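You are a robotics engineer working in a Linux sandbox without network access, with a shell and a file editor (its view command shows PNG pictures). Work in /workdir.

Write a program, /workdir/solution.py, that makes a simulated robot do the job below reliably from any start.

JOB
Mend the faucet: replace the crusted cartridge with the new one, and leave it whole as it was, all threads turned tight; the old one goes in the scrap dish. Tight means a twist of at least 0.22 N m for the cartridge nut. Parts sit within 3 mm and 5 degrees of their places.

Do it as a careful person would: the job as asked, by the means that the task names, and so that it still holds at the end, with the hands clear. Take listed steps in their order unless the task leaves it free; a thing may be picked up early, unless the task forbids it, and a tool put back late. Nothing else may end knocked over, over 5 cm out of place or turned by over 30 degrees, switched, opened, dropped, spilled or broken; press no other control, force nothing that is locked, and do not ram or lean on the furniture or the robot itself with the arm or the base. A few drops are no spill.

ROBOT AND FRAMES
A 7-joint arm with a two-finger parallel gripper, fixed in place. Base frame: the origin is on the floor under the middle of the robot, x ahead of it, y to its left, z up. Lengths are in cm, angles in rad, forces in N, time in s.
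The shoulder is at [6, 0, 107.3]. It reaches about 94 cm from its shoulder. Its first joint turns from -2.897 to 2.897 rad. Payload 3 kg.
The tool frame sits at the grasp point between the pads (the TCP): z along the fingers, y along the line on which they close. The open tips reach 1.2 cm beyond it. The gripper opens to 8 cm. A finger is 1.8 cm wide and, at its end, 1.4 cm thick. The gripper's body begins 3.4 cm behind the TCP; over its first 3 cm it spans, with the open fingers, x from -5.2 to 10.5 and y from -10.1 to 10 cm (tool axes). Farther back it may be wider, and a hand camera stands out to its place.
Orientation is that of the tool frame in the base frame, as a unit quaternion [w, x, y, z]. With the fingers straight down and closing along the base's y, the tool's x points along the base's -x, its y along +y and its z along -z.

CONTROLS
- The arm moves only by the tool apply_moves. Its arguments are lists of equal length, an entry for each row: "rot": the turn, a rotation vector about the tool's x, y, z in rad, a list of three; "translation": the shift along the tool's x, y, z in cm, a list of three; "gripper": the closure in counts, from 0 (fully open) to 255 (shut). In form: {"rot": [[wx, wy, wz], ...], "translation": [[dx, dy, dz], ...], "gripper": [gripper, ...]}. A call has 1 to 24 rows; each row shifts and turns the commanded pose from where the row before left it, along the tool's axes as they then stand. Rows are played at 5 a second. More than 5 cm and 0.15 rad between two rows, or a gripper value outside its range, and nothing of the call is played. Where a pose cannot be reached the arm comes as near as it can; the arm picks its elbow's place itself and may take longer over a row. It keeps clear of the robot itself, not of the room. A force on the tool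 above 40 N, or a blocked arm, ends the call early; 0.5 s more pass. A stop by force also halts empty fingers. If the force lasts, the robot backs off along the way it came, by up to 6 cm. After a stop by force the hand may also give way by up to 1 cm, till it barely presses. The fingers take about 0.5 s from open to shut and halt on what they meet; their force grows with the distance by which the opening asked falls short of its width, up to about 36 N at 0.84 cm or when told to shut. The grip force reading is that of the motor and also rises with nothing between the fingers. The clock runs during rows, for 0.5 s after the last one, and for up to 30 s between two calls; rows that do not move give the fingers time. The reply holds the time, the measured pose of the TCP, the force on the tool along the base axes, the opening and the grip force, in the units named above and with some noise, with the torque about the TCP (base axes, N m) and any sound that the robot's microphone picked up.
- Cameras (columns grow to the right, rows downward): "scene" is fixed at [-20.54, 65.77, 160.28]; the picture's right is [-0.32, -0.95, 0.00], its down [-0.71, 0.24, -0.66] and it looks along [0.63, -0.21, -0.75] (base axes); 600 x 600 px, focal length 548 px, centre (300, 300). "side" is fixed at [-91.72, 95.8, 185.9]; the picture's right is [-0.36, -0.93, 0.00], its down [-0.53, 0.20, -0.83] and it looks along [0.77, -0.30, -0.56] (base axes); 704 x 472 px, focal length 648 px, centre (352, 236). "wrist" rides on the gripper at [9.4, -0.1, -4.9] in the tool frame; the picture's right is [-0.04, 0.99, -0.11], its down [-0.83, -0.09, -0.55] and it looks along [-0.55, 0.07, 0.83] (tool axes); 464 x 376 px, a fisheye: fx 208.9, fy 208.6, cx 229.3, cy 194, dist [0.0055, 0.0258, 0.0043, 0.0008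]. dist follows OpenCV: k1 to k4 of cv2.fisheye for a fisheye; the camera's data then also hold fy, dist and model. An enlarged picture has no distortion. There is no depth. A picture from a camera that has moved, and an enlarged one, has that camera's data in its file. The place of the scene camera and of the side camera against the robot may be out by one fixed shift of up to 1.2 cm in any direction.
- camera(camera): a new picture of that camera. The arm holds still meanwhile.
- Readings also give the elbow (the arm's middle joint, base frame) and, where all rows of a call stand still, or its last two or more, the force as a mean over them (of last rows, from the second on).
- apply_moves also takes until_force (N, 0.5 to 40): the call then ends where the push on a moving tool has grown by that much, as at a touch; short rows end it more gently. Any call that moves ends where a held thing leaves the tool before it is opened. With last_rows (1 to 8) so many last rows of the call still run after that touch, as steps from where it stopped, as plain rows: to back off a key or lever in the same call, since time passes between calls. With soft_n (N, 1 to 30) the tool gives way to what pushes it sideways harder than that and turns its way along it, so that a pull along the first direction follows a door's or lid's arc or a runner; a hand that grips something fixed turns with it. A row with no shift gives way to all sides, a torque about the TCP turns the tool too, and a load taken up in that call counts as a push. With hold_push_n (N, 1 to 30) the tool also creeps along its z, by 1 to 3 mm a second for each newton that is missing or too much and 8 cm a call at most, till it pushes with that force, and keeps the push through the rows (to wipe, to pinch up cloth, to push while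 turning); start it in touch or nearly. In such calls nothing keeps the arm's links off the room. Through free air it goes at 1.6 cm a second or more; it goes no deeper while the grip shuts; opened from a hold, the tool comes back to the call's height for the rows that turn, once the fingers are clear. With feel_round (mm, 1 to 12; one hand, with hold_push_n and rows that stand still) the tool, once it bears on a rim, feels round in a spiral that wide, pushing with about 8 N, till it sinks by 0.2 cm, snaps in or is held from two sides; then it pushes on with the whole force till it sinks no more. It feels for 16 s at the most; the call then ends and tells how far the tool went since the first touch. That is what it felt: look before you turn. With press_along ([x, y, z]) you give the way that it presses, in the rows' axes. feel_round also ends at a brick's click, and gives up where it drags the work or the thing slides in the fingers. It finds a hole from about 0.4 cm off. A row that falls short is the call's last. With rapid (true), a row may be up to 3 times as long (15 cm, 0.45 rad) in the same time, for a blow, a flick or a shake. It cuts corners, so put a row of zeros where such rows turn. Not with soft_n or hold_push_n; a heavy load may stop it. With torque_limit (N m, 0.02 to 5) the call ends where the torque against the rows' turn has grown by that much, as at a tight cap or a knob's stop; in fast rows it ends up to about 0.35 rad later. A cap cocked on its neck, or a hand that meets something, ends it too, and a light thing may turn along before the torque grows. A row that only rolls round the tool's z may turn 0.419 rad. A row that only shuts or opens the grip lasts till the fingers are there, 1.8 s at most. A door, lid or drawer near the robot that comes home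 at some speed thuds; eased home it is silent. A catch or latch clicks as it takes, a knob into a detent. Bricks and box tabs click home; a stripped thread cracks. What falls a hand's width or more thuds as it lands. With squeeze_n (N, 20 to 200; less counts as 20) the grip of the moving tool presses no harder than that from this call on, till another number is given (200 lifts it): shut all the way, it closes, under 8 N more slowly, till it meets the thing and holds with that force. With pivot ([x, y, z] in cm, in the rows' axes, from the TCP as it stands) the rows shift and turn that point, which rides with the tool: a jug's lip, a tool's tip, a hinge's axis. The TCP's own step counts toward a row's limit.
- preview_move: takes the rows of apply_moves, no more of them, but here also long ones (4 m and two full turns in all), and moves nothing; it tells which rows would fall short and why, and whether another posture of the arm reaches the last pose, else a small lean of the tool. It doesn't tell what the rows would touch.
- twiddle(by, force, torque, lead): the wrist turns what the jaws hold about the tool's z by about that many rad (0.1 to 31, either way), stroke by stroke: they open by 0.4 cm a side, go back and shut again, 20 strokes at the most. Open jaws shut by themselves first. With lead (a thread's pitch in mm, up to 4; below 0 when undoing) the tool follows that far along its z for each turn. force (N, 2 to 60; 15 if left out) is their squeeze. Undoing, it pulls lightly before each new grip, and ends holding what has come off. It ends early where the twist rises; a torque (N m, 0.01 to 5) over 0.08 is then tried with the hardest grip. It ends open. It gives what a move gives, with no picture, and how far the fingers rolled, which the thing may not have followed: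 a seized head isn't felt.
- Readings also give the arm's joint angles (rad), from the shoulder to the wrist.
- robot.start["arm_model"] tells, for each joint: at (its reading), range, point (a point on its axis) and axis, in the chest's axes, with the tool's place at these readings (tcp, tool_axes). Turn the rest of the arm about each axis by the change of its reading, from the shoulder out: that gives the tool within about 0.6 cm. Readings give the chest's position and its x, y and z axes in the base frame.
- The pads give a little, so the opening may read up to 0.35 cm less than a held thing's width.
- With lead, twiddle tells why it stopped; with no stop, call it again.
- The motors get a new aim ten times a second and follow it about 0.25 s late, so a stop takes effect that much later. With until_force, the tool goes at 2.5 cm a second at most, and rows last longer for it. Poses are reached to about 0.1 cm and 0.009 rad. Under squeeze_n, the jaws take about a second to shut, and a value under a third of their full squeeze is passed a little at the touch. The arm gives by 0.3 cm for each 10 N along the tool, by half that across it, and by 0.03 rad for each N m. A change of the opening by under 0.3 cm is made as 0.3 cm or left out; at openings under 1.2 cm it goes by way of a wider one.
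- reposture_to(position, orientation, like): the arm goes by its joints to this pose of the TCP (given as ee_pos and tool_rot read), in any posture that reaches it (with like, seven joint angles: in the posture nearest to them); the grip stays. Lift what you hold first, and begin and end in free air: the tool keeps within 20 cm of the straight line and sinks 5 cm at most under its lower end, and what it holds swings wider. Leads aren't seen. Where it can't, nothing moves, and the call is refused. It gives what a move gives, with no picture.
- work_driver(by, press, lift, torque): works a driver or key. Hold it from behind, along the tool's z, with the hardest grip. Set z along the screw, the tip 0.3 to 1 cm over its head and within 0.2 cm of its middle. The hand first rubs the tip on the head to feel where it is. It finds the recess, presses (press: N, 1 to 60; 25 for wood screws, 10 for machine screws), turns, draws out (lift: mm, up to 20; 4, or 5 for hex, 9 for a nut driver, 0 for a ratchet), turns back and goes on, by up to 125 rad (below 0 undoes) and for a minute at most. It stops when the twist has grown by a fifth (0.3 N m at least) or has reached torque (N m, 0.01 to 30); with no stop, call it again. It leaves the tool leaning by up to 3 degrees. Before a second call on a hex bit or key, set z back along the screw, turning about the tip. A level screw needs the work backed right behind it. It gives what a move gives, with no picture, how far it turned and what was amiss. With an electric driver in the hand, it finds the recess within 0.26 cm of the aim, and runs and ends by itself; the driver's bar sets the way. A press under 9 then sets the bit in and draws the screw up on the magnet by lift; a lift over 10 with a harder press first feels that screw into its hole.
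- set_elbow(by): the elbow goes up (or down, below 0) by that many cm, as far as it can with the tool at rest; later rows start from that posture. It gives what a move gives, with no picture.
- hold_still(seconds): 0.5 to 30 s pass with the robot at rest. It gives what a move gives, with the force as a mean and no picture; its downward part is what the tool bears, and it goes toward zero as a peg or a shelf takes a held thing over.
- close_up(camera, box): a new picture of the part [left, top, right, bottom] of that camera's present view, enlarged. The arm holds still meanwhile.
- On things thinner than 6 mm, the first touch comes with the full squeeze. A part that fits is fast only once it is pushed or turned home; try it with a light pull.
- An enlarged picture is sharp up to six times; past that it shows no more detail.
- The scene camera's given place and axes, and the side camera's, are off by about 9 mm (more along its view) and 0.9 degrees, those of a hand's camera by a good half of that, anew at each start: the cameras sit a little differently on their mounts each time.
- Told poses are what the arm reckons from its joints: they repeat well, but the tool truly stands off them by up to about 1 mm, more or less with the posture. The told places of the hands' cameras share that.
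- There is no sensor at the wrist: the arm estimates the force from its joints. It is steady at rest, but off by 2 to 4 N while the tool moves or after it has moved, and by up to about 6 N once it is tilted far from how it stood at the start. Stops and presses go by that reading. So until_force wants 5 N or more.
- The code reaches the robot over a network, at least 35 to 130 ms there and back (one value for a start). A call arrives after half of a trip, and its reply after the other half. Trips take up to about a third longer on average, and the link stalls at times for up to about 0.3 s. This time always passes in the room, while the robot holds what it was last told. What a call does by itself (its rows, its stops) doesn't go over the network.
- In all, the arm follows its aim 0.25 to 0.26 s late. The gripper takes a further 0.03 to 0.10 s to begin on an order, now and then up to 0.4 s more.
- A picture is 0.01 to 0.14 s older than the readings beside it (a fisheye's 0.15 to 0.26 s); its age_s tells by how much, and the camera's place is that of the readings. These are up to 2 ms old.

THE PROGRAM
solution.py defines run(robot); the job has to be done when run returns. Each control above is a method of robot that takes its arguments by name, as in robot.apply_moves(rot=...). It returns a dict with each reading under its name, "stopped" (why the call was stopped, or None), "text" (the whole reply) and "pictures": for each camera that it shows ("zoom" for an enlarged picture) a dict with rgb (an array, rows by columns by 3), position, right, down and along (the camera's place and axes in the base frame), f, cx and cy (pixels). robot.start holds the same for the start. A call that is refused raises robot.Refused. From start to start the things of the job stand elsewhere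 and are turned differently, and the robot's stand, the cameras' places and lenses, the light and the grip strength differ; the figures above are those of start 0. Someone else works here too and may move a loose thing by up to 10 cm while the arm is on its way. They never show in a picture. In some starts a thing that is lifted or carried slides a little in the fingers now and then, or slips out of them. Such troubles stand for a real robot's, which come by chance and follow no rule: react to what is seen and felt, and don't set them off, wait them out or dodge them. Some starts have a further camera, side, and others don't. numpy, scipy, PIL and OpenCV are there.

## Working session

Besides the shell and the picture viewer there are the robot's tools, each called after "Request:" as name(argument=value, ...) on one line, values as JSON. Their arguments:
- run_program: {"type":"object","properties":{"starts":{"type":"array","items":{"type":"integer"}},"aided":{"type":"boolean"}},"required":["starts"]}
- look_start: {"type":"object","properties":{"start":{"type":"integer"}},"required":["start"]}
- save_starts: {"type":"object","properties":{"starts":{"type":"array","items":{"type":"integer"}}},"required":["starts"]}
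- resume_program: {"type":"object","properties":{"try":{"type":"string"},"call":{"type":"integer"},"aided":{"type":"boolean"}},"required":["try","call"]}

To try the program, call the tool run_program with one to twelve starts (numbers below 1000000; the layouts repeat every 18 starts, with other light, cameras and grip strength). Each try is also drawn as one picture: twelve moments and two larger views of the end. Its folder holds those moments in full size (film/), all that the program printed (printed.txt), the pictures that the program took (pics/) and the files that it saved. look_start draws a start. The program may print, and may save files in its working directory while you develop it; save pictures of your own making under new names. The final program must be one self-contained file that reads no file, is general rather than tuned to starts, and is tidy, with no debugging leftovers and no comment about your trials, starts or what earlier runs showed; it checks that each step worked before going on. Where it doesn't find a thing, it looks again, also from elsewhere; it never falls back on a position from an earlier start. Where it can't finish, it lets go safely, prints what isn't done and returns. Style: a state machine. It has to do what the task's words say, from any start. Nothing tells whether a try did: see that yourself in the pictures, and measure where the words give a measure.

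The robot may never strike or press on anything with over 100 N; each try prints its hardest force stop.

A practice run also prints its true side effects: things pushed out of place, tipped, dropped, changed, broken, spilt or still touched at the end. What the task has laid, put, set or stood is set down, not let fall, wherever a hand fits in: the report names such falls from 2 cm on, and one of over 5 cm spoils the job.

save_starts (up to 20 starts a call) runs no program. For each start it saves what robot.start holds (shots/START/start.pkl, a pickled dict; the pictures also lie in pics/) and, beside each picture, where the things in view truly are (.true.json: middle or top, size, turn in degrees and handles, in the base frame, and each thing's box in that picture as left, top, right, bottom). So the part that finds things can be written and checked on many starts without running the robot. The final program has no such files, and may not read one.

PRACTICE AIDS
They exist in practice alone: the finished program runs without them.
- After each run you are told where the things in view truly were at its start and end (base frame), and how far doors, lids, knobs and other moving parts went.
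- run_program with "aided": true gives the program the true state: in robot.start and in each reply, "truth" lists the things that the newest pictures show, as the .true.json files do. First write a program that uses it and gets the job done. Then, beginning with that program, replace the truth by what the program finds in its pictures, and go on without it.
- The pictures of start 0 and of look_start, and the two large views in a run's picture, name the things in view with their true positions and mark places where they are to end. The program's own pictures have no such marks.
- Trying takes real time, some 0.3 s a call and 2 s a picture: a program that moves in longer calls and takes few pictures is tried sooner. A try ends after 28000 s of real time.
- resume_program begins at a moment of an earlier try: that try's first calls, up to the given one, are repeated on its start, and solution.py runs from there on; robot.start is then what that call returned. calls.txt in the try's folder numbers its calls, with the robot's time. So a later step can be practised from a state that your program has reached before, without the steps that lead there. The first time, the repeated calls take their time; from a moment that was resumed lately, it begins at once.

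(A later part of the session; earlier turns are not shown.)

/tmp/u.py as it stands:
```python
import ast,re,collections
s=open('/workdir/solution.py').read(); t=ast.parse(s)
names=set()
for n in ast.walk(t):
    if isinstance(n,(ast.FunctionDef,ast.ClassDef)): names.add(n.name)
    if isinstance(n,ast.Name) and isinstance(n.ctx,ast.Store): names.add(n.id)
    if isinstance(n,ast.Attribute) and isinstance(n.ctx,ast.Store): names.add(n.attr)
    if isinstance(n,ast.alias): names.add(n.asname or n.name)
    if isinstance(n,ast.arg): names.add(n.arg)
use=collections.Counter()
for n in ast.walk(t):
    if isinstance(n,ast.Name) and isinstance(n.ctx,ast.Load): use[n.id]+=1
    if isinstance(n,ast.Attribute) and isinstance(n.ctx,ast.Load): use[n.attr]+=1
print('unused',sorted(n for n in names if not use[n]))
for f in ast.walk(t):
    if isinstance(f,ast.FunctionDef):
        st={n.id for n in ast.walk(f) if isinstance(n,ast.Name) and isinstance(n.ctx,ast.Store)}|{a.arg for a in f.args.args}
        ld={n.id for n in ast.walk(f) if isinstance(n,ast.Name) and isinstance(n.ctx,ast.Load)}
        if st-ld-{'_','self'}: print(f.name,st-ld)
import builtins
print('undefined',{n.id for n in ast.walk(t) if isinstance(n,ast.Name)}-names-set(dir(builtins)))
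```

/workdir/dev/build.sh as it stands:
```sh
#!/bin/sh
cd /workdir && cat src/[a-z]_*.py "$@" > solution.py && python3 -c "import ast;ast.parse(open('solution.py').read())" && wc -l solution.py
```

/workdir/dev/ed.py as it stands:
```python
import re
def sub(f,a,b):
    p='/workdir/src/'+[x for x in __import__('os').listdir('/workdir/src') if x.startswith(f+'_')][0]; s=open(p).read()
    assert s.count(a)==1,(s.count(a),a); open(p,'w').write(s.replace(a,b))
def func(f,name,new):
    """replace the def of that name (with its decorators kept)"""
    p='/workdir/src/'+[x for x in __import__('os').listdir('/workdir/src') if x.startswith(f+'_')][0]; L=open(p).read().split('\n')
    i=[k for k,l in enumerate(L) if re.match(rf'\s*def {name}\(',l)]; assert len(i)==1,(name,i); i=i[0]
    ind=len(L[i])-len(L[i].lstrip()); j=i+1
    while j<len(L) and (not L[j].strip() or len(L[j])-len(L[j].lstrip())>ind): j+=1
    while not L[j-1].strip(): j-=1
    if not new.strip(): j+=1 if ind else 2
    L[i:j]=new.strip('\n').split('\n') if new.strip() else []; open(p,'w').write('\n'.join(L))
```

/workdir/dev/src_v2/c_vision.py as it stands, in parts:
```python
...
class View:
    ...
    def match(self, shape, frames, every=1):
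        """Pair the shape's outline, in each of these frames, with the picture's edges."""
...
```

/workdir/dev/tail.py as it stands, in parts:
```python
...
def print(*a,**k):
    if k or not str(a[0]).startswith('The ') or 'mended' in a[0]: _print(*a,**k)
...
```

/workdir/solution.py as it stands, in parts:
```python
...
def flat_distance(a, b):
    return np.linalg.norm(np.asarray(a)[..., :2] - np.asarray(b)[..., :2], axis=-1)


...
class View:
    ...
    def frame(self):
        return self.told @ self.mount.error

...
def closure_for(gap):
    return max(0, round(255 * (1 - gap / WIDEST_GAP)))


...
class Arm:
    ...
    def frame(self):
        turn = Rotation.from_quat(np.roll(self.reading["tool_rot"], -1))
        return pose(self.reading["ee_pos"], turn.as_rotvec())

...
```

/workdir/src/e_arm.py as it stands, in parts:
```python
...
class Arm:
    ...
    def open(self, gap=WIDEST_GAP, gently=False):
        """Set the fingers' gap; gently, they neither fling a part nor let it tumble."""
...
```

```bash
cd /workdir && sed -n 420,600p src/g_job.py; cat src/e_arm.py
```

```text
    def clear_height(self):
        """The height at which the held part's foot is clear of the faucet."""
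        bench = self.bench
        return 1 + max(t.skin[:, 2].max() for t in bench.things(but=self.part)
                       if flat_distance(t.place, bench.body.place) < 1)

    def seat_pose(self):
        """The tool's pose with the held part in its seat; None if this grip won't do."""
        part, arm, bench = self.part, self.arm, self.bench
        tools = part.seat @ headings(36 if part.kind.is_round else 1) @ inverse(self.in_hand)
        tools = tools[arm.reaches(tools) & (tools[:, 2, 2] < -math.cos(0.15))]
        if part is bench.nut:
            tools = sorted(tools, key=lambda tool: abs(arm.roll(tool) - 0.5))
        return next((tool for tool in tools if bench.arm_room(tool, but=part) > 0
                     and bench.room(fingers(arm.gap), tool, but=part) > 0), None)

    def set_down(self, tool):
        """Lower the part until it bears on something."""
        self.arm.move(raised(tool, 2), 0.6, until_force=8)
        if not self.arm.feel(raised(tool, -1.0), 0.15, TOUCH):
            raise Trouble("it met nothing to stand on")
        if self.arm.frame[2, 3] > tool[2, 3] + 1.2:
            raise Trouble("it met something on the way down")
        self.part.frame = raised(self.arm.frame, tool[2, 3] - self.arm.frame[2, 3]) @ self.in_hand

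    def park(self):
        """Stand the part on a free spot of the bench."""
        part, bench = self.part, self.bench
        tool = bench.choose_set_down(part, self.in_hand, bench.free_spots(part), berth=6)
        if tool is None:
            raise Trouble("there is no room to set it down")
        footprint = placed(tool @ self.in_hand, part.shape.skin)
        bench.shunned.append(footprint.mean(0))
        self.travel(raised(tool, 8))
        if not self.is_bare(footprint):
            raise Trouble("something lies where it was to stand")
        self.set_down(tool)
        bench.shunned.pop()
        return State.RELEASE

    def scrap(self):
        """Stand the part in the dish, having looked that the dish is still there."""
        part, bench = self.part, self.bench
        floor = bench.dish.place + DISH_FLOOR * UP
        tool = bench.choose_set_down(part, self.in_hand, [floor], berth=0)
        if tool is None:
            return State.PARK
        self.travel(raised(tool, 6))
        self.locate_dish([self.arm.wide_view()])
        if flat_distance(bench.dish.place, floor) > 1:
            raise Trouble("the dish has moved")
        self.travel(raised(tool, 6))
        self.set_down(tool)
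        self.secured = True
        return State.RELEASE

    def insert(self):
        """Lower the part onto its seat, feeling round for the way in if it catches."""
        part, arm = self.part, self.arm
        self.travel(raised(self.seat_pose(), self.clear_height() - part.seat[2, 3]))
        tool = self.seat_pose() if self.inspect_grip() else None
        if tool is None:
            return State.PARK
        arm.settle(raised(tool, self.clear_height() - part.seat[2, 3]), tolerance=0.06)
        mouth = raised(tool, part.kind.entry * part.size + 0.4)
        if not arm.feel(mouth, 0.4, TOUCH):
            arm.settle(mouth)
            arm.feel(raised(tool, -0.6), 0.15, TOUCH)
        for _ in range(2):
            if arm.frame[2, 3] - tool[2, 3] > part.kind.rest + 0.2:
                arm.play([arm.aim] * 4, hold_push_n=12, feel_round=4)
        if arm.frame[2, 3] - tool[2, 3] > part.kind.rest + 0.2:
            raise Trouble("it doesn't go down to its seat")
        part.frame = part.seat
        if self.goal is not Goal.SEAT:
            return State.RELEASE
        return State.TIGHTEN if part is self.bench.nut else State.PRESS

    def press(self):
        """Push the part home. The shroud and the lever snap on; the cartridge just bottoms."""
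        part, arm = self.part, self.arm
        arm.sounds = ""
        for force in (27,) if part is self.bench.new else (20, 29, 36):
            bottomed = arm.feel(raised(arm.aim, -0.6 - 0.045 * force), 0.1, force)
            self.secured = bottomed if part is self.bench.new else "snap" in arm.sounds
            if self.secured:
                break
        return State.RELEASE

    def tighten(self):
        """Run the nut down its thread. One that binds within the first turn is cocked."""
        turned = 0.0
        for _ in range(3):
            stop = self.arm.twiddle(by=24, force=30, lead=THREAD_PITCH, torque=NUT_TORQUE)
            turned += self.arm.reading.get("fingers rolled") or 0.0
            if stop:
                break
        self.secured = "rose to the torque" in stop and turned > 2 * math.pi
        return State.RELEASE

    def release(self):
        part, arm = self.part, self.arm
        self.clings = False
        arm.open(gap_for(self.width), gently=True)
        arm.back_off(3)
        arm.move(self.above(arm.aim, part, margin=2.5), 1.0)
        arm.open(gently=True)
        self.confirm(part)
        return State.VERIFY if tilt(part.frame) < 0.1 else State.SEEK

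    def verify(self):
        """Go on if the part is where this step wants it; else take it up again."""
        part, bench = self.part, self.bench
        if self.goal is Goal.SEAT:
            done = self.secured and part.on_axis and part.over_seat < 0.25 and part.askew < ASKEW
        elif self.goal is Goal.DISH:
            done = bench.in_dish(part) and (self.secured or self.setbacks > 2)
        else:
            done = (tilt(part.frame) < 0.2 and part.place[2] < bench.height + 0.5
                    and bench.room(part.shape, part.frame, but=part, with_top=False) > 2)
        if not done:
            return State.APPROACH
        print(f"The {part.name} is {self.goal.value}.")
        clamped = self.steps.pop(0) == (bench.nut, Goal.SEAT)
        return State.CHECK_STEM if clamped else State.NEXT_STEP

    def check_stem(self):
        """The nut may have dragged the cartridge round. If so, both are fitted again."""
        bench, new = self.bench, self.bench.new
        stem = raised(new.seat, new.kind.holds[0].height * new.size)[:3, 3]
        views = [self.arm.close_view(new.skin)]
        views += self.views_from(bench.lookouts(stem, 6, 2), new.skin)
        guesses = new.seat @ pose(turn=np.outer(np.linspace(-0.16, 0.16, 9), UP))
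        seen, new.frame = search(new.shape, guesses, views, (*PLAY_IN_SEAT, 0.3), 0.08,
                                 bench.things(but=new), final=0.025)
        if seen > SURE and new.askew > ASKEW and self.detours < DETOURS:
            print("The new cartridge has turned under the nut.")
            self.detours += 1
            self.steps[:0] = [(bench.nut, Goal.BENCH), (new, Goal.SEAT), (bench.nut, Goal.SEAT)]
        return State.NEXT_STEP

    def give_up(self):
        """Say what is left, and set down what is held."""
        for part, goal in self.steps or ():
            print(f"Not done: the {part.name} is not {goal.value}.")
        if not self.steps:
            print("Not done: the faucet was not found, and nothing has been touched.")
        if self.arm.holding:
            self.park()
        return State.WITHDRAW

    def withdraw(self):
        """Take the hand away; it opens only once what it holds bears on something."""
        arm, bench = self.arm, self.bench
        if arm.holding:
            arm.feel(at_height(arm.aim, bench.height), 0.3, TOUCH)
        arm.open(gently=True)
        if bench:
            arm.back_off(3)
            arm.rise_to(bench.height + 28)
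        return State.END


def run(robot):
    Job(robot).run()
# --------------------------------------------------------------------- arm

UPPER_ARM, FOREARM, WRIST_LINK, HAND_LENGTH = 32.66, 39.28, 8.8, 20.7
WIDEST_GAP = 8.0
DOWN = np.diag([-1.0, 1.0, -1.0, 1.0])


def closure_for(gap):
    return max(0, round(255 * (1 - gap / WIDEST_GAP)))


def gap_for(width):
    """The gap with which the fingers go round something of this width."""
    return round(min(width + 2.4, WIDEST_GAP), 1)


class Trouble(Exception):
    """A step didn't work."""


class Dropped(Trouble):
    """The part is no longer in the fingers."""


class Arm:
    """Moves, grips and pictures, with a simple model of what the arm can reach."""

    def __init__(self, robot):
        self.robot, self.reading = robot, robot.start
        self.aim = self.home = self.frame
        self.closure = 0
        self.holding = False
        self.sounds = ""
        model = robot.start["arm_model"]
        self.shoulder = np.add(robot.start["chest position"], model["point"][0])
        self.mid_roll, self.roll_span = np.mean(model["range"][6]), np.ptp(model["range"][6]) / 2
        self.mount = Mount()
        self.first_view = View(robot.start["pictures"]["wrist"], self.mount)
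        self.camera = inverse(self.frame) @ self.first_view.told

    @property
    def frame(self):
        turn = Rotation.from_quat(np.roll(self.reading["tool_rot"], -1))
        return pose(self.reading["ee_pos"], turn.as_rotvec())

    @property
    def gap(self):
        return round(self.reading["finger_gap"], 1)

    # Reach

    def link(self, place, axis):
        """The direction of the short link between the wrist and the hand."""
        forearm = unit((place - HAND_LENGTH * axis - self.shoulder) * [1, 1, 0]) - 0.25 * UP
        return unit(forearm - (forearm * axis).sum(-1, keepdims=True) * axis)

    def wrist(self, frames):
        place, axis = frames[..., :3, 3], frames[..., :3, 2]
        return place - HAND_LENGTH * axis - WRIST_LINK * self.link(place, axis)

    def roll(self, frames):
        """The last joint's angle, counted from the middle of its range."""
        link = self.link(frames[..., :3, 3], frames[..., :3, 2])
        x, y = ((link * frames[..., :3, i]).sum(-1) for i in (0, 1))
        return wrap(np.arctan2(y, -x) - self.mid_roll)

    def tool(self, place, roll, axis=-UP):
        x = -self.link(place, axis)
        frame = pose(place)
        frame[:3, :3] = np.column_stack([x, np.cross(axis, x), axis])
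        return frame @ pose(turn=(roll + self.mid_roll) * UP)

    def slack(self, frames):
        """How much farther the arm could stretch."""
        return UPPER_ARM + FOREARM - np.linalg.norm(self.wrist(frames) - self.shoulder, axis=-1)

    def reaches(self, frames, spare=0.3):
        return ((self.slack(frames) > spare)
                & (flat_distance(self.wrist(frames), self.shoulder) > 24)
                & (np.abs(self.roll(frames)) < self.roll_span - 0.22))

    def within_reach(self, frames):
        """These poses, drawn in toward the shoulder where the arm can't stretch to them."""
        lacking = np.maximum(0, 0.3 - self.slack(frames))[:, None]
        return pose(lacking * unit(self.shoulder - self.wrist(frames))) @ frames

    def elbow(self, frame):
        """Where the elbow is when it stands highest, as this model of the arm assumes."""
        wrist = self.wrist(frame)
        span = min(np.linalg.norm(self.shoulder - wrist), UPPER_ARM + FOREARM - 0.01)
        back = unit(self.shoulder - wrist)
        bend = math.acos((FOREARM ** 2 + span ** 2 - UPPER_ARM ** 2) / (2 * FOREARM * span))
        way = back * math.cos(bend) + unit(UP - back[2] * back) * math.sin(bend)
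        return wrist + FOREARM * way

    def forearm(self, frame):
        """The room that the wrist and the forearm take up."""
        wrist = self.wrist(frame)
        way = unit(self.elbow(frame) - wrist)
        return Shape(1.0).rod(6.0, wrist - 3 * way, wrist + 25 * way, marked=False)

    def path(self, start, goal, step=3.0, turn=0.13):
        """Poses along a straight line, rolling the way that keeps the last joint in range."""
        shift, swing = goal[:3, 3] - start[:3, 3], turn_between(start[:3, 2], goal[:3, 2])
        joint = self.reading["joint angles"][6] - self.mid_roll
        roll = joint + wrap(self.roll(start) - joint)
        rolled = self.roll(goal) - roll

        def poses(count):
            return np.array([self.tool(start[:3, 3] + t * shift, roll + t * rolled,
                                       pose(turn=t * swing)[:3, :3] @ start[:3, 2])
                             for t in np.linspace(0, 1, count + 1)])

        coarse = poses(16)
        steps = inverse(coarse[:-1]) @ coarse[1:]
        turning = len(steps) * Rotation.from_matrix(steps[:, :3, :3]).magnitude().max()
        return poses(math.ceil(max(1, np.linalg.norm(shift) / step, turning / turn)))[1:]

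    # Motion

    def call(self, control, **arguments):
        self.reading = getattr(self.robot, control)(**arguments)
        self.sounds += str(self.reading.get("heard") or "")
        return self.reading["stopped"] or ""

    def play(self, frames, **options):
        """Run through these poses; returns why the arm stopped early, if it did."""
        for start in range(0, len(frames), 24):
            poses = np.array([self.aim, *frames[start:start + 24]])
            steps = inverse(poses[:-1]) @ poses[1:]
            stop = self.call("apply_moves", translation=steps[:, :3, 3].tolist(),
                             rot=Rotation.from_matrix(steps[:, :3, :3]).as_rotvec().tolist(),
                             gripper=[self.closure] * len(steps), **options)
            self.aim = self.frame
            if self.holding and (self.gap < 0.3 or "left the tool" in stop):
                self.holding = False
                raise Dropped("it slipped out of the fingers")
            if stop or "hold_push_n" in options:
                return stop
            error = np.abs(self.aim - poses[-1])
            give = 0.05 * np.linalg.norm(self.reading["force"])
            if error[:3, 3].max() > 2 + give or error[:3, :3].max() > 0.12:
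                raise Trouble("the arm fell short")
            self.aim = poses[-1]
        return ""

    def feel(self, goal, step, force):
        """Move until the tool meets this much resistance; returns whether it did."""
        return bool(self.play(self.path(self.aim, goal, step), until_force=force))

    def follow(self, frames, **options):
        """Move through what should be free air."""
        if self.play(self.within_reach(np.array(frames)), **options):
            raise Trouble("the arm met something on its way")

    def move(self, goal, step=3.0, **options):
        if not np.allclose(self.aim, goal, atol=0.002):
            self.follow(self.path(self.aim, goal, step), **options)

    def rise_to(self, height, step=3.0):
        self.move(at_height(self.aim, max(height, self.aim[2, 3])), step)

    def back_off(self, distance):
        self.move(self.aim @ pose(-distance * UP), 0.8)

    def settle(self, goal, tolerance=0.04):
        """Take out what is left of the error between the measured pose and the goal."""
        for _ in range(3):
            self.aim = self.frame
            error = np.abs(self.aim - goal)
            if error[:3, 3].max() <= tolerance and error[:3, :3].max() <= tolerance / 8:
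                break
            self.move(goal, 0.5, until_force=12)

    def raise_elbow(self):
        """Bring the elbow back up if it has sagged to one side."""
        across = unit(np.cross(UP, self.wrist(self.frame) - self.shoulder))
        if abs((self.reading["elbow"] - self.shoulder) @ across) > 6:
            self.call("set_elbow", by=20)

    def shut(self, force):
        self.closure = 255
        self.play([self.aim] * 3, squeeze_n=force)

    def open(self, gap=WIDEST_GAP, gently=False):
        """Set the fingers' gap; gently, they neither fling a part nor let it tumble."""
        self.holding = False
        gap = min(gap, WIDEST_GAP)
        self.closure, change = closure_for(gap), abs(gap - self.gap)
        if change > 0.3:
            gaps = np.linspace(self.gap, gap, 1 + int(gently * change / 0.35))[1:]
            closures = [closure_for(g) for g in gaps] or [self.closure] * 2
            still = [[0, 0, 0]] * len(closures)
            if self.call("apply_moves", translation=still, rot=still, gripper=closures):
                self.aim = self.frame

    def twiddle(self, **arguments):
        """Turn what is between the fingers, stroke by stroke; returns why that ended early."""
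        if not self.holding:
            self.raise_elbow()
        axis = self.frame[:3, 3]
        stop = self.call("twiddle", **arguments)
        self.aim = self.frame
        self.holding = "still held" in stop
        self.closure = 255 if self.holding else closure_for(self.gap)
        if not self.holding and flat_distance(self.frame[:3, 3], axis) > 0.6:
            raise Trouble("the hand has wandered off the thread's axis")
        return stop

    # Pictures

    def hand(self, frame):
        return [Thing("palm", PALM, frame), Thing("fingers", fingers(self.gap), frame)]

    def foreseen(self, frame):
        """The hand camera as it would stand with the tool in this pose."""
        view = copy.copy(self.first_view)
        view.told, view.blockers = frame @ self.camera, self.hand(frame)
        return view

    def wide_view(self):
        self.call("hold_still", seconds=0.5)
        picture = self.robot.camera(camera="wrist")["pictures"]["wrist"]
        return View(picture, self.mount, self.hand(self.frame))

    def close_view(self, points, margin=15):
        """A picture enlarged round these points."""
        self.call("hold_still", seconds=0.5)
        view = self.foreseen(self.frame)
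        pixels = view.project(points)
        half = min(np.ptp(pixels, axis=0).max() / 2 + margin, 0.36 * view.size.min())
        middle = np.clip((pixels.min(0) + pixels.max(0)) / 2, half, view.size - half)
        box = [int(v) for v in (*(middle - half), *(middle + half))]
        picture = self.robot.close_up(camera="wrist", box=box)["pictures"]["zoom"]
        return View(picture, self.mount, self.hand(self.frame))
```

```bash
cd /workdir && cat src/f_bench.py
```

```text
# ------------------------------------------------- the bench, and planning

MAX_LEAN = 0.98        # of the tool, from straight down
RIGHTS_ITSELF = 0.55   # the tilt from which a part that is let go still settles upright
HANDY_REACH = 58       # level distance from the shoulder at which the arm works best
MOVED_BY = 10          # how far someone may have moved a loose thing since it was seen
TALLEST = 7            # of the loose things
RUN_UP = 6             # length of the straight way by which the fingers come round a part


class Part(Thing):
    """A part of the faucet, wherever it is at present."""

    def __init__(self, name, kind, faucet, size):
        super().__init__(name, kind.shape.scaled(size), raised(faucet, kind.seat * size))
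        self.kind, self.size, self.seat = kind, size, self.frame

    @property
    def centre(self):
        """The middle of its main body, in its own frame."""
        return self.shape.solids[0].frame[:3, 3]

    @property
    def middle(self):
        return placed(self.frame, self.centre[None])[0]

    @property
    def over_seat(self):
        return self.place[2] - self.seat[2, 3]

    @property
    def on_axis(self):
        """Whether it stands upright in its seat or in the way down to it."""
        return bool(self.frame is not None and flat_distance(self.place, self.seat[:3, 3]) < 0.2
                    and tilt(self.frame) < 0.07 and -0.5 < self.over_seat < self.kind.entry + 0.5)

    @property
    def askew(self):
        """How far it is turned from the way that it should point in its seat."""
        return 0.0 if self.kind.is_round else abs(heading(inverse(self.seat) @ self.frame))

    def width_in(self, tool):
        """How wide it is along the line on which the fingers close."""
        return round(np.ptp(self.skin @ tool[:3, 1]), 1)


class Bench:
    """Where everything is, and where the hand has room."""

    def __init__(self, arm, faucet, size):
        self.arm = arm
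        self.dish, self.leaflet = Thing("scrap dish", DISH), Thing("leaflet", LEAFLET)
        self.set_faucet(faucet, size)
        line = np.arange(-60.0, 61.0)
        self.cells = np.dstack(np.meshgrid(line, line, [0.0], indexing="ij")) + faucet[:3, 3]
        self.inland = np.zeros(self.cells.shape[:2])
        self.shunned = []       # spots where a part couldn't be set down

    def set_faucet(self, faucet, size):
        self.height, self.size = faucet[2, 3], size
        self.body = Thing("faucet body", BODY.scaled(size), faucet)
        self.lever = Part("lever", LEVER_KIND, faucet, size)
        self.shroud = Part("shroud", SHROUD_KIND, faucet, size)
        self.nut = Part("cartridge nut", NUT_KIND, faucet, size)
        self.old = Part("crusted cartridge", CARTRIDGE_KIND, faucet, size)
        self.new = Part("new cartridge", CARTRIDGE_KIND, faucet, size)
        self.new.frame = None

    def things(self, but=None):
        every = (self.body, self.lever, self.shroud, self.nut, self.old, self.new,
                 self.dish, self.leaflet)
        return [t for t in every if t is not but and t.frame is not None]

    def loose_parts(self, but):
        return [t for t in self.things(but) if isinstance(t, Part) and not t.on_axis]

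    def below(self, place):
        return np.array([place[0], place[1], self.height])

    def in_dish(self, part):
        offset = placed(inverse(self.dish.frame), part.middle[None])[0]
        return (np.abs(offset) < DISH_ROOM).all()

    def map_top(self, views):
        """Note, for each cell of the bench top, how far it is from the bench's edge."""
        cells = self.cells.reshape(-1, 3)
        votes = np.zeros(len(cells))
        for view in views:
            bare, inside = view.sample(view.colours["bench"], cells)
            votes += np.where(bare, 1, -1) * inside * view.open_to(cells, self.things(), 0.5)
        top = (votes > 0).reshape(self.inland.shape)
        labels, _ = ndimage.label(ndimage.binary_opening(top, iterations=2))
        largest = np.argwhere(labels == np.bincount(labels[labels > 0]).argmax())
        outline = cv2.convexHull(largest[:, ::-1].astype(np.int32))
        top = cv2.fillConvexPoly(np.zeros(top.shape, np.uint8), outline, 1)
        self.inland = ndimage.distance_transform_edt(top)

    def from_edge(self, points):
        index = (points - self.cells[0, 0])[:, :2]
        return ndimage.map_coordinates(self.inland, index.T, order=1)

    def rearward(self, places):
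        """How far these places lie behind the shoulder, where the robot's mast cramps the arm."""
        return np.maximum(0, self.arm.shoulder[0] - places[..., 0])

    def unhandy(self, places):
        """How far these places lie outside the zone in which the arm works best."""
        off_ring = np.abs(flat_distance(places, self.arm.shoulder) - HANDY_REACH)
        return np.maximum(0, off_ring - 12) + 0.4 * self.rearward(places)

    def spot_dish(self, views):
        """Take the dish's place from these pictures; returns whether they show it."""
        seen, frame = find_dish(views, self.body.place, self.things(but=self.dish))
        if seen > LIKELY:
            self.dish.frame = frame
        return seen > LIKELY

    def spot_leaflet(self, views):
        seen, frame = find_leaflet(views, self.body.place, self.things(but=self.leaflet))
        if seen > LIKELY:
            self.leaflet.frame = frame
        return seen > LIKELY

    def strays(self, views, colour):
        """The places where these pictures show something on the bench that isn't known."""
        cells = self.cells.reshape(-1, 3) + 2 * UP
        odd, seen = np.zeros(len(cells)), np.zeros(len(cells))
        for view in views:
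            behind = cells + (cells - view.eye) * 2 / (view.eye[2] - cells[:, 2:])
            shows, usable = view.sample(view.colours[colour], cells)
            if colour == "blue":
                usable &= view.open_to(cells, self.things(), 0.2)
            else:
                usable &= view.open_to(behind, self.things(), 1.0) & (self.from_edge(behind) > 2)
            odd, seen = odd + (shows & usable), seen + usable
        share = (odd / (seen + 0.5)).reshape(self.inland.shape) * (self.inland > 0)
        share = ndimage.gaussian_filter(share, 1.2)
        peaks = (share == ndimage.maximum_filter(share, 7)) & (share > 0.15)
        return list(cells[peaks.ravel()][np.argsort(-share[peaks])[:3]])

    # Clearance

    def room(self, shape, frames, but=None, with_top=True):
        """How near this shape, in any of these frames, comes to the things or the bench top."""
        points = placed(frames, shape.skin).reshape(-1, 3)
        least = points[:, 2].min() - self.height if with_top else np.inf
        for thing in self.things(but):
            near = thing.distance(points).min()
            if near < least + 2:
                theirs = placed(inverse(frames), thing.skin).reshape(-1, 3)
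                least = min(least, near, shape.distance(theirs).min())
        return least

    def arm_room(self, frame, but=None, with_top=True):
        return min(self.room(HAND, frame, but, with_top),
                   self.room(self.arm.forearm(frame), pose(), but) - 0.5)

    def loose_top(self, points, but):
        """How high a loose thing may stand under these points, wherever it has been moved."""
        if self.new.frame is None:
            return self.height + TALLEST
        beneath = points * [1, 1, 0] + (self.height + 1.5) * UP
        return max([t.skin[:, 2].max() for t in (self.dish, *self.loose_parts(but))
                    if t.distance(beneath).min() < MOVED_BY + 1], default=self.height)

    def clear_level(self, frame, floor, load, but):
        """The least height, from floor up, at which the tool has room in this place."""
        points = placed(frame, load.skin)
        lowest = max(self.loose_top(points, but) + 1, self.height + 2.1)
        floor = max(floor, frame[2, 3] + lowest - points[:, 2].min())
        for height in floor + np.arange(0, 48, 2):
            tool = at_height(frame, height)
            if min(self.room(load, tool, but), self.arm_room(tool, but)) > 2:
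                break
        return height

    def route(self, start, goal, load, held):
        """The way from over one pose to over another. A part is carried no higher than need be."""
        ends = start[2, 3], goal[2, 3]
        frames = [start, *self.arm.path(start, at_height(goal, ends[0]), 2.0 if held else 3.0)]
        floor = self.height if held else max(ends)
        needed = np.array([self.clear_level(frame, floor, load, held) for frame in frames])
        needed[[0, -1]] = np.maximum(needed[[0, -1]], ends)
        rows = np.arange(len(frames))
        heights = (needed - 1.5 * np.maximum(np.abs(rows - rows[:, None]) - 1, 0)).max(1)
        return [at_height(frame, height) for frame, height in zip(frames, heights)]

    def neighbour(self, part):
        """Another part that lies on the bench right beside this one, if there is one."""
        return next((t for t in self.loose_parts(but=part)
                     if t.distance(part.skin).min() < 3 and not self.in_dish(t)), None)

    def fits_round(self, tool, gap, side=UP):
        """Whether the hand, this far open, can come from that side to this pose round a part."""
        way_in = pose(np.outer(np.linspace(0, RUN_UP, 4), side)) @ tool
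        return (self.room(fingers(gap), way_in) > 0.1
                and all(self.arm_room(frame) > 0.1 for frame in way_in))

    # Choices

    def lookouts(self, target, height, count):
        """Poses from which the hand camera sees this place, from well-spread sides."""
        points = target + np.vstack([np.eye(3), -np.eye(3)[:2]]) * 1.5
        options = []
        for lift in (0, 5, 10, 18):
            for place in disc(target + (height + lift) * UP, 18, 6):
                for roll in np.linspace(-2.4, 2.4, 9):
                    frame = self.arm.tool(place, roll)
                    view = self.arm.foreseen(frame)
                    sight = unit(target - view.eye)
                    aside = math.acos(min(sight @ view.frame[:3, 2], 1))
                    if aside < 0.55 and self.arm.reaches(frame, spare=2):
                        detour = 1.5 * lift + flat_distance(place, target) + self.rearward(place)
                        cost = aside + 0.02 * detour + 0.05 * abs(roll)
                        options.append([cost, frame, view, sight])
        chosen = []
        while options and len(chosen) < count:
            options.sort(key=first)
            _, frame, view, sight = options.pop(0)
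            if (view.open_to(points, self.things(), -0.5).mean() > 0.3
                    and min(self.arm_room(frame), self.room(fingers(WIDEST_GAP), frame)) > 3):
                chosen.append(frame)
                for option in options:
                    option[0] += 2 * max(0.0, 1 - np.linalg.norm(option[3] - sight))
        return sorted(chosen, key=self.arm.roll, reverse=bool(self.arm.roll(self.arm.aim) > 0))

    def choose_grasp(self, part, for_seat, tried=()):
        """The best reachable and clear grasp: the tool's pose on the part, and the hold."""
        options = []
        for hold in part.kind.holds:
            turns, leans = (np.radians(v).ravel()
                            for v in np.meshgrid(hold.turns, np.arange(-175, 180, 5)))
            grasps = (pose(hold.height * part.size * UP, np.outer(turns, UP)) @ DOWN
                      @ pose(turn=np.outer(leans, [0, 1, 0])))
            tools = part.frame @ grasps
            slant = np.arccos(np.clip(-tools[:, 2, 2], -1, 1))
            left_over = np.abs(leans - np.clip(leans, -0.4, MAX_LEAN))
            cost = (hold.cost + 3 * np.abs(leans) + 8 * left_over + slant
                    + 3 * np.abs(tools[:, 2, 1]) + 0.3 * np.abs(self.arm.roll(tools) - 0.5)
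                    + 2 * np.maximum(0, 2 - self.arm.slack(tools)))
            if for_seat and part is not self.nut:
                cost += 4 * ~self.arm.reaches(part.seat @ grasps)
            for other in tried:
                cost += 1.5 * turned_alike(tools, other)
            usable = np.flatnonzero((slant < MAX_LEAN) & self.arm.reaches(tools)
                                    & ((leans == 0) | (not part.on_axis)))
            options += [(cost[i], grasps[i], hold) for i in usable]
        best = (np.inf, None, None)
        for cost, grasp, hold in sorted(options, key=first):
            if cost >= best[0]:
                break
            tool, gap = part.frame @ grasp, gap_for(hold.width * part.size)
            if self.fits_round(tool, gap):
                crowding = max(0.0, 2 - self.arm_room(tool, but=part))
                if not part.on_axis:
                    crowding += 3 * max(0.0, 0.7 - self.room(fingers(gap), tool, part, False))
                best = min(best, (cost + crowding, grasp, hold), key=first)
        return best[1:]

    def catches(self, part, tried):
        """Reachable poses that pinch the part: by its middle, by an end, or across its rim."""
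        leans = DOWN @ pose(turn=np.outer(np.linspace(-0.4, MAX_LEAN, 8), [0, 1, 0]))
        turns = (headings(36)[:, None] @ leans).reshape(-1, 4, 4)
        endwise = turns[np.abs(turns[:, :3, 1] @ part.frame[:3, 2]) > 0.96]
        middles = [place + height * UP for height in (0, 0.5, 1)
                   for place in (part.middle, (part.skin.min(0) + part.skin.max(0)) / 2)]
        ends = placed(part.frame, np.outer((0.4, part.shape.skin[:, 2].max() - 0.4), UP))
        for places, ways, short_by in ((middles, turns, (0, 0.7)), (ends, turns, (0, 0.5, 0.9)),
                                       (middles[:2], endwise, (1.3, 1.8, 2.3))):
            tools = np.vstack([spread_over(places, ways @ pose(-s * UP)) for s in short_by])
            tools = tools[self.arm.reaches(tools)]
            costs = np.array([part.width_in(tool) for tool in tools])
            for other in tried:
                costs += 3 * turned_alike(tools, other)
            yield from tools[np.argsort(costs, kind="stable")]

    def choose_drag(self, part, tried=()):
        """For a part that can't be grasped well: where to catch it, and where to drag it."""
        arm = self.arm
        tool = next((t for t in self.catches(part, tried)
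                     if self.fits_round(t, WIDEST_GAP, -t[:3, 2])), None)
        if tool is None:
            raise Trouble("there is no room to grasp it")
        load = Shape(1.0).add(fingers(part.width_in(tool)))
        load.add(part.shape, inverse(tool) @ part.frame)
        options = []
        for angle in np.arange(24) * math.pi / 12:
            way = pose(np.outer((2, 4, 6, 8), level(angle))) @ tool
            for count, frame in enumerate(way):
                room = min(self.room(load, frame, part, with_top=False),
                           self.arm_room(frame, part, with_top=False))
                place = frame[:3, 3]
                if room < 0.05 or not arm.reaches(frame) or self.from_edge(place[None])[0] < 5:
                    break
                options.append((self.unhandy(place) - 3 * min(room, 3) - count, frame))
        if not options:
            raise Trouble("there is no room to move it")
        return tool, min(options, key=first)[1]

    def stances(self, part, in_hand):
        """Tool poses that put the held part down on the origin: upright, or else on its side."""
        swing = turn_between(in_hand[:3, 2], -UP)
        load = np.vstack([placed(in_hand, part.shape.skin), fingers(self.arm.gap).skin])
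        tilts = sorted(np.linspace(0, math.pi, 33),
                       key=lambda t: t if t < RIGHTS_ITSELF else 1 + abs(t - math.pi / 2))
        for lean in np.linalg.norm(swing) - tilts:
            tool = DOWN @ pose(turn=lean * unit(swing))
            middle = placed(tool @ in_hand, part.centre[None])[0]
            tool[:3, 3] = -middle[0], -middle[1], -placed(tool, load)[:, 2].min()
            if abs(lean) < MAX_LEAN and placed(tool, HAND.skin)[:, 2].min() > 0.5:
                yield tool

    def can_right(self, frames):
        """Whether a part that lies on its side like this can be grasped so as to stand it up."""
        toward_top = np.outer(np.arctan2(frames[:, 1, 2], frames[:, 0, 2]), UP)
        tools = pose(frames[:, :3, 3], toward_top) @ DOWN @ pose(turn=(0, 0.6, 0))
        return self.arm.reaches(tools, spare=2) & (np.abs(self.arm.roll(tools)) < 2.2)

    def choose_set_down(self, part, in_hand, spots, berth):
        """A reachable pose, if any, that puts the part on one of these spots, best first."""
        best = (np.inf, None)
        for stance in self.stances(part, in_hand):
            for rank, spot in enumerate(spots):
                tools = pose(spot) @ headings(18) @ stance
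                tools = tools[self.arm.reaches(tools, spare=1)]
                costs = 0.02 * rank + 0.3 * np.abs(self.arm.roll(tools))
                if tilt(stance @ in_hand) > RIGHTS_ITSELF and len(tools):
                    costs += 5 * ~self.can_right(tools @ in_hand)
                for cost, tool in sorted(zip(costs, tools), key=first):
                    if cost < best[0]:
                        cost += self.crowding(part, tool @ in_hand, tool, berth)
                        best = min(best, (cost, tool), key=first)
            if best[1] is not None:
                break
        return best[1]

    def crowding(self, part, frame, tool, berth):
        """How much room is lacking round the hand and round the part that it sets down."""
        spare = self.arm_room(tool, but=part, with_top=False)
        clear = min(self.room(part.shape, raised(frame, 0.1), but=part, with_top=False),
                    self.from_edge(placed(frame, part.shape.skin)).min())
        if spare < 0.5 or clear < 0:
            return np.inf
        return max(0.0, 3 - spare) + max(0.0, berth - clear)

    def free_spots(self, part):
        """Places to park a part: near, handy, and away from the edge and from everything else."""
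        spots = disc(self.body.place, 40, 2.5)
        apart = np.min([t.distance(spots + h * UP) for t in self.things(but=part) for h in (1, 6)]
                       + [flat_distance(spots, place) - 3 for place in self.shunned], axis=0)
        from_edge = self.from_edge(spots)
        cost = (0.15 * flat_distance(spots, part.middle) + np.maximum(0, 11 - apart)
                + np.maximum(0, 12 - from_edge) - 0.1 * from_edge + self.unhandy(spots))
        usable = (apart > 5) & (from_edge > 5) & (self.unhandy(spots) < 6)
        return spots[usable][np.argsort(cost[usable])[:30]]
```

```bash
cd /workdir && cat dev/tail.py && ls runs/057_start175 && grep -n -i "shroud" runs/057_start175/log.txt | cut -c1-220 | head -40
```

```text
# ======== development recorder ========
import faulthandler, pickle, sys, time as _t
_T0=_t.time()
_LOG=open('log.txt','w'); _REC=[]; _J=[None]
def _log(*a):
    _LOG.write(" ".join(map(str,a))+"\n"); _LOG.flush()
def _f(F): return 'None' if F is None else f"({F[0,3]:.2f},{F[1,3]:.2f},{F[2,3]:.2f}) y{math.degrees(heading(F)):.1f} t{math.degrees(tilt(F)):.1f}"
class _Spy:
    def __init__(s,r): s._r=r; s.start=r.start; s.Refused=r.Refused; s.truth={}; s.n=0; s.pics=0; s._see(r.start)
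    def _see(s,r):
        for t in r.get('truth') or []: s.truth[t['name']]=t
    def __getattr__(s,name):
        def f(**k):
            faulthandler.dump_traceback_later(240,exit=True,file=_LOG)
            if _t.time()-_T0>3600: raise SystemExit('too long')
            r=getattr(s._r,name)(**k); s.n+=1; s._see(r)
            if r.get('pictures'): s.pics+=1
            if name not in('hold_still','camera','close_up','preview_move'):
                o={a:b for a,b in k.items() if a not in('rot','translation','gripper')}
                _log(f"      {s.n} {name[:7]} t={r['time_s']} n={len(k.get('rot',[]))} {o or ''} p={r['ee_pos']} F={r['force']} Mz={r['moment'][2]} gap={r['finger_gap']} j7={r['joint angles'][6]} j3={r['joint angles'][2]} cy={s.truth.get('new cartridge',{}).get('yaw')}",r.get('heard') or '',r.get('fingers rolled') or '',(r['stopped'] or '')[:70])
            return r
        return f
def _true(name):
    for k,t in _J[0].robot.truth.items():
        if name in k and 'centre' in t:
            c=np.array(t['centre']); y=math.radians(t['yaw'])
            if name=='lever' and t['tilt']<5: c=c-(t['size'][0]-t['size'][1])/2*level(y)
            return f"TRUE ({c[0]:.2f},{c[1]:.2f},{t['foot_top_z'][0]}) y{t['yaw']} t{t['tilt']}"
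    return ''
_search=search
def search(shape,guesses,views,*a,**k):
    t=_t.time(); r=_search(shape,guesses,views,*a,**k)
    _log(f"    search<{sys._getframe(1).f_code.co_name} pic{_J[0].robot.pics} b={r[0]:.2f} {_f(r[1])} n={len(guesses)} {_t.time()-t:.1f}s",_true(_J[0].part.name) if _J[0].steps else '')
    _REC.append(('fit',sys._getframe(1).f_code.co_name,_J[0].part.name if _J[0].steps else '',[v._id for v in views],r,{t.name:t.frame for t in _J[0].bench.things()} if _J[0].bench else {},_J[0].bench.size if _J[0].bench else 1,_J[0].arm.mount.error))
    return r
_init=View.__init__
def _vinit(s,picture,mount=None,blockers=()):
    _init(s,picture,mount,blockers); s._id=len(_REC); j=_J[0]
    p=dict(picture); p['rgb']=cv2.imencode('.jpg',s.rgb,[1,98,7,0x111111])[1]
    _REC.append(('view',p,(j.arm.frame,j.arm.gap) if blockers else None,dict(j.robot.truth) if j else {}))
View.__init__=_vinit
def _wrap(name):
    f=getattr(Job,name)
    def g(s):
        _log(f"{name.upper()} n={s.robot.n}",*((s.part.name,_f(s.part.frame),_true(s.part.name)) if s.steps else ()))
        try: r=f(s)
        except Exception as e: _log('  !!',repr(e)); raise
        if name=='measure':
            b=s.bench; _log('  MEASURED',_f(b.body.frame),f'size {b.size:.3f} lever {11.6*b.size:.2f}',np.round(s.arm.mount.error[:3,3],2),_true('shroud'),s.robot.truth.get('faucet scrap',{}).get('top'),s.robot.truth.get('faucet lever',{}).get('size'),s.robot.truth.get('faucet lever',{}).get('foot_top_z'),'\n  leaflet',_f(None if b.leaflet.frame is None else b.leaflet.frame@pose((0,9.5,0))),_true('leaflet'),'\n  dish',_f(b.dish.frame),'new',_f(b.new.frame),_true('new'))
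        return r
    setattr(Job,name,g)
for _s in State:
    if _s is not State.END: _wrap(_s.name.lower())
_print=print
def print(*a,**k):
    if k or not str(a[0]).startswith('The ') or 'mended' in a[0]: _print(*a,**k)
def run(robot):
    t=_t.time(); j=_J[0]=Job(_Spy(robot))
    try: j.run()
    finally:
        pickle.dump(_REC,open('rec.pkl','wb')); print('calls',j.robot.n,'pics',j.robot.pics,'real',round(_t.time()-t))
calls.txt
film
film.png
log.txt
pics
printed.txt
rec.pkl
solution.py
65:NEXT_STEP n=60 shroud (16.56,59.67,80.12) y-31.8 t0.0 TRUE (16.60,59.70,80.1) y-32.0 t0
66:APPROACH n=60 shroud (16.56,59.67,80.12) y-31.8 t0.0 TRUE (16.60,59.70,80.1) y-32.0 t0
73:GRIP n=67 shroud (16.56,59.66,80.15) y-31.8 t0.1 TRUE (16.60,59.70,80.1) y-32.0 t0
76:LIFT n=69 shroud (16.56,59.66,80.15) y-31.8 t0.1 TRUE (16.60,59.70,80.1) y-32.0 t0
81:PARK n=73 shroud (16.56,59.59,86.74) y-31.8 t0.1 TRUE (16.50,59.60,86.7) y-32.0 t0
87:RELEASE n=80 shroud (1.54,69.69,73.75) y9.9 t0.4 TRUE (1.50,69.70,73.8) y9.0 t0
92:VERIFY n=85 shroud (1.49,69.72,73.75) y9.9 t0.4 TRUE (1.50,69.70,73.8) y9.0 t0
252:CHECK_STEM n=226 shroud (1.49,69.72,73.75) y9.9 t0.4 TRUE (1.50,69.70,73.8) y9.0 t0
259:NEXT_STEP n=237 shroud (1.49,69.72,73.75) y9.9 t0.4 TRUE (1.50,69.70,73.8) y9.0 t0
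260:APPROACH n=237 shroud (1.49,69.72,73.75) y9.9 t0.4 TRUE (1.50,69.70,73.8) y9.0 t0
268:GRIP n=246 shroud (1.48,69.74,73.75) y9.9 t0.4 TRUE (1.50,69.70,73.8) y9.0 t0
271:LIFT n=248 shroud (1.48,69.74,73.75) y9.9 t0.4 TRUE (1.50,69.70,73.8) y9.0 t0
273:INSERT n=249 shroud (1.48,69.74,73.75) y9.9 t0.4 TRUE (1.50,69.70,75.7) y9.0 t0
285:PRESS n=260 shroud (16.56,59.67,80.12) y-31.8 t0.0 TRUE (16.60,59.70,80.2) y-32.0 t2
287:RELEASE n=261 shroud (16.56,59.67,80.12) y-31.8 t0.0 TRUE (16.60,59.70,80.1) y-33.0 t0
292:VERIFY n=266 shroud (16.55,59.63,80.12) y-31.8 t0.2 TRUE (16.60,59.70,80.1) y-33.0 t0
```

```bash
cd /workdir && cat > /tmp/sy.py <<'E'
import re,glob,pickle,math,numpy as np
for d in sorted(glob.glob('runs/057_*')):
    L=[l for l in open(d+'/log.txt') if re.match(r'[A-Z_]+ n=\d+ shroud',l)]
    out=[]
    for l in L:
        m=re.findall(r' y(-?[\d.]+)',l)
        if len(m)==2 and l.split()[0] in('GRIP','PARK','VERIFY','PRESS','SEEK'): out.append(f"{l.split()[0][:4]}{(float(m[1])-float(m[0])+180)%360-180:+.0f}")
    # grasp turns on the shroud
    R=pickle.load(open(d+'/rec.pkl','rb')); g=[]
    for r in R:
        if r[0]=='fit' and r[1]=='inspect_grip' and r[2]=='shroud':
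            tool=R[r[3][0]][2][0]; F=np.linalg.inv(r[4][1])@tool
            a=round(math.degrees(math.atan2(-F[1,0],-F[0,0])))%360
            if not g or g[-1]!=a: g.append(a)
    print(d[-3:],' '.join(out),g)
E
python3 /tmp/sy.py
```

```text
164 GRIP-0 PARK-1 VERI-1 GRIP-1 PRES-2 VERI-2 [120, 100]
165 GRIP-0 PARK-0 VERI-1 GRIP-1 PRES-0 VERI-0 [130, 110]
166 GRIP-1 PARK-1 VERI-1 GRIP-1 PRES-1 VERI-2 [130, 100]
167 GRIP-1 PARK-1 VERI-1 GRIP-1 PRES-2 VERI-2 [130, 120]
168 GRIP+0 PARK+0 VERI-0 GRIP-0 PRES-1 VERI-4 [120, 100]
169 GRIP-1 PARK-1 VERI-1 GRIP-1 PRES+0 VERI+2 [130, 110]
170 GRIP+0 PARK+0 VERI-0 GRIP-0 PRES+0 VERI+2 [80, 50]
171 GRIP+0 PARK+0 VERI-3 GRIP-3 PRES-5 VERI-5 [120, 100]
172 GRIP+0 PARK+0 VERI-1 GRIP-1 PRES+0 VERI+1 [120, 110]
173 GRIP-1 PARK-1 VERI-0 GRIP-0 PRES-4 VERI-4 [130, 90]
175 GRIP-0 PARK-0 VERI-1 GRIP-1 PRES-0 VERI-1 [130, 100]
176 GRIP-0 PARK-0 VERI+0 GRIP+0 PRES-0 VERI-0 [130, 110]
```

```bash
cd /workdir && python3 - <<'E'
exec(open('/workdir/dev/ed.py').read())
sub('e','''        self.aim = self.frame
        self.holding = "still held" in stop
        self.closure = 255 if self.holding else closure_for(self.gap)
        if not self.holding and flat_distance(self.frame[:3, 3], axis) > 0.6:
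''','''        self.aim, self.holding, self.closure = self.frame, False, closure_for(self.gap)
        if flat_distance(self.frame[:3, 3], axis) > 0.6:
''')
sub('e','"""Turn what is between the fingers, stroke by stroke; returns why that ended early."""','"""Turn what is between the fingers and let it go; returns why that ended early."""')
E
dev/build.sh; awk 'length>100' solution.py; python3 /tmp/u.py; diff solution.py dev/clean_v2.py; sed -n 555,660p solution.py | head -0; sed -n 60,140p src/d_finding.py; grep -n -i -E "truth|open\(|pickle|start [0-9]|TODO|debug" solution.py | grep -v "arm.open\|def open"
```

```text
1947 solution.py
unused ['_', 'approach', 'check_stem', 'drag', 'give_up', 'grip', 'make_room', 'measure', 'next_step', 'press', 'release', 'scrap', 'seek', 'survey', 'tighten', 'unscrew', 'verify', 'withdraw']
undefined set()
968c968
<         """Turn what is between the fingers and let it go; returns why that ended early."""
---
>         """Turn what is between the fingers, stroke by stroke; returns why that ended early."""
973,974c973,976
<         self.aim, self.holding, self.closure = self.frame, False, closure_for(self.gap)
<         if flat_distance(self.frame[:3, 3], axis) > 0.6:
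---
>         self.aim = self.frame
>         self.holding = "still held" in stop
>         self.closure = 255 if self.holding else closure_for(self.gap)
>         if not self.holding and flat_distance(self.frame[:3, 3], axis) > 0.6:
    sheet = placed(LEAFLET_FACE, np.array([(x, y, 0) for x in across for y in (-12.5, 0)]))
    bare = np.array([(x, -2.5, 0) for x in (-24, *across, 24)] + [(-24, 1, 0), (24, 1, 0)])
    places = disc(middle, 50, 2.0)
    ring = np.array([4 * level(a) for a in np.arange(8) * math.pi / 4])
    on_border = np.abs(colour_share(ring, pose(places), views, "bench") - 0.5) < 0.3
    frames = spread_over(places[on_border], headings(60))
    frames = frames[((frames[:, :3, 3] - middle) * frames[:, :3, 1]).sum(1) > 0]
    shares = (colour_share(sheet, frames, views, "other")
              * colour_share(bare, frames, views, "bench"))
    return search(LEAFLET, likeliest(frames, shares, 1500), views, (1.5, 1.5, 0, 0, 0, 0.06), 1.2,
                  others, final=0.3)


def find_dish(views, middle, others):
    """The scrap dish, which is the one large red thing on the bench."""
    places = disc(middle, 65, 1.0)
    shares = colour_share(disc(1.5 * UP, 4.5, 1.5), pose(places), views, "red")
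    if shares.max() < 0.3:
        return 0.0, None
    guesses = spread_over(likeliest(places, shares, 40), headings(18, math.pi))
    return search(DISH, guesses, views, (0.6, 0.6, 0, 0, 0, 0.1), 0.6, others, final=0.2)


def resting_frames(part, place, height):
    """For each face of the part, the frames in which it may lie on it near this place."""
    counts = (1, 24, 1) if part.kind.is_round else (24,) * 4
    for quarter, count in enumerate(counts):
        droop = LEVER_DROOP if part.kind is LEVER_KIND and quarter % 2 else 0
        face = (pose(turn=(0, droop, 0)) @ pose(turn=(quarter * math.pi / 2, 0, 0))
                @ pose(-part.centre))
        sides = part.shape.solids[0].half[0]
        face[2, 3] += sides if quarter % 2 else -placed(face, part.shape.skin)[:, 2].min()
        yield spread_over(disc((*place[:2], height), 4.2, 0.7), headings(count) @ face)


def tumbled_frames(part, place, scatter, count=15000):
    """Frames for a part that has come to rest near a place, turned any way."""
    dice = np.random.default_rng(0)
    turns = Rotation.from_quat(dice.normal(size=(count, 4))).as_rotvec()
    return pose(place + dice.normal(size=(count, 3)) * scatter, turns) @ pose(-part.centre)


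def find_part(part, views, place, height, others):
    """A part near a place: upright, in its seat, or however it may have fallen."""
    shape, turn = part.shape, 0 if part.kind.is_round else 0.1
    on_faucet = place[2] > height + 6

    def best(guesses, spread, tolerance, handicap):
        seen, frame = search(shape, guesses, views, spread, tolerance, others)
        if part.kind is CARTRIDGE_KIND:
            frame = max(frame @ headings(36), key=lambda f: score(shape, f, views, others))
            frame = refine(shape, frame, views, spread, others, (0.08, 0.05, 0.04))
            seen = belief(shape, frame, views, others)
        points = placed(frame, np.vstack([shape.skin, part.centre]))
        gaps = [points[:, 2].min() - height]
        if not on_faucet:
            gaps += [other.distance(points).min() / 2 for other in others]
        return seen - handicap + min(0.0, min(gaps) + 0.2), frame

    if on_faucet:
        seated = spread_over(np.outer(np.arange(0, part.kind.entry, 0.15), UP),
                             part.seat @ headings(36 if turn else 1))
        found = [best(seated, (*PLAY_IN_SEAT, turn), 0.2, 0.0)]
        tumbled = tumbled_frames(part, place, (0.8, 0.8, 1.2))
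    else:
        found = [best(frames, (0.3, 0.3, 0.06, 0.005, 0.005, 0.1), 0.3, 0.0)
                 for frames in resting_frames(part, place, height)]
        tumbled = tumbled_frames(part, place + 0.5 * UP, (1.5, 1.5, 0.5))
    if max(found, key=first)[0] < 0.78:
        leaning = np.repeat([frame for _, frame in found], 16, axis=0)
        found += [best(guesses, (0.5,) * 3 + (0.15,) * 3, 0.5, 0.06)
                  for guesses in (leaning, tumbled)]
    return max(found, key=first)
```

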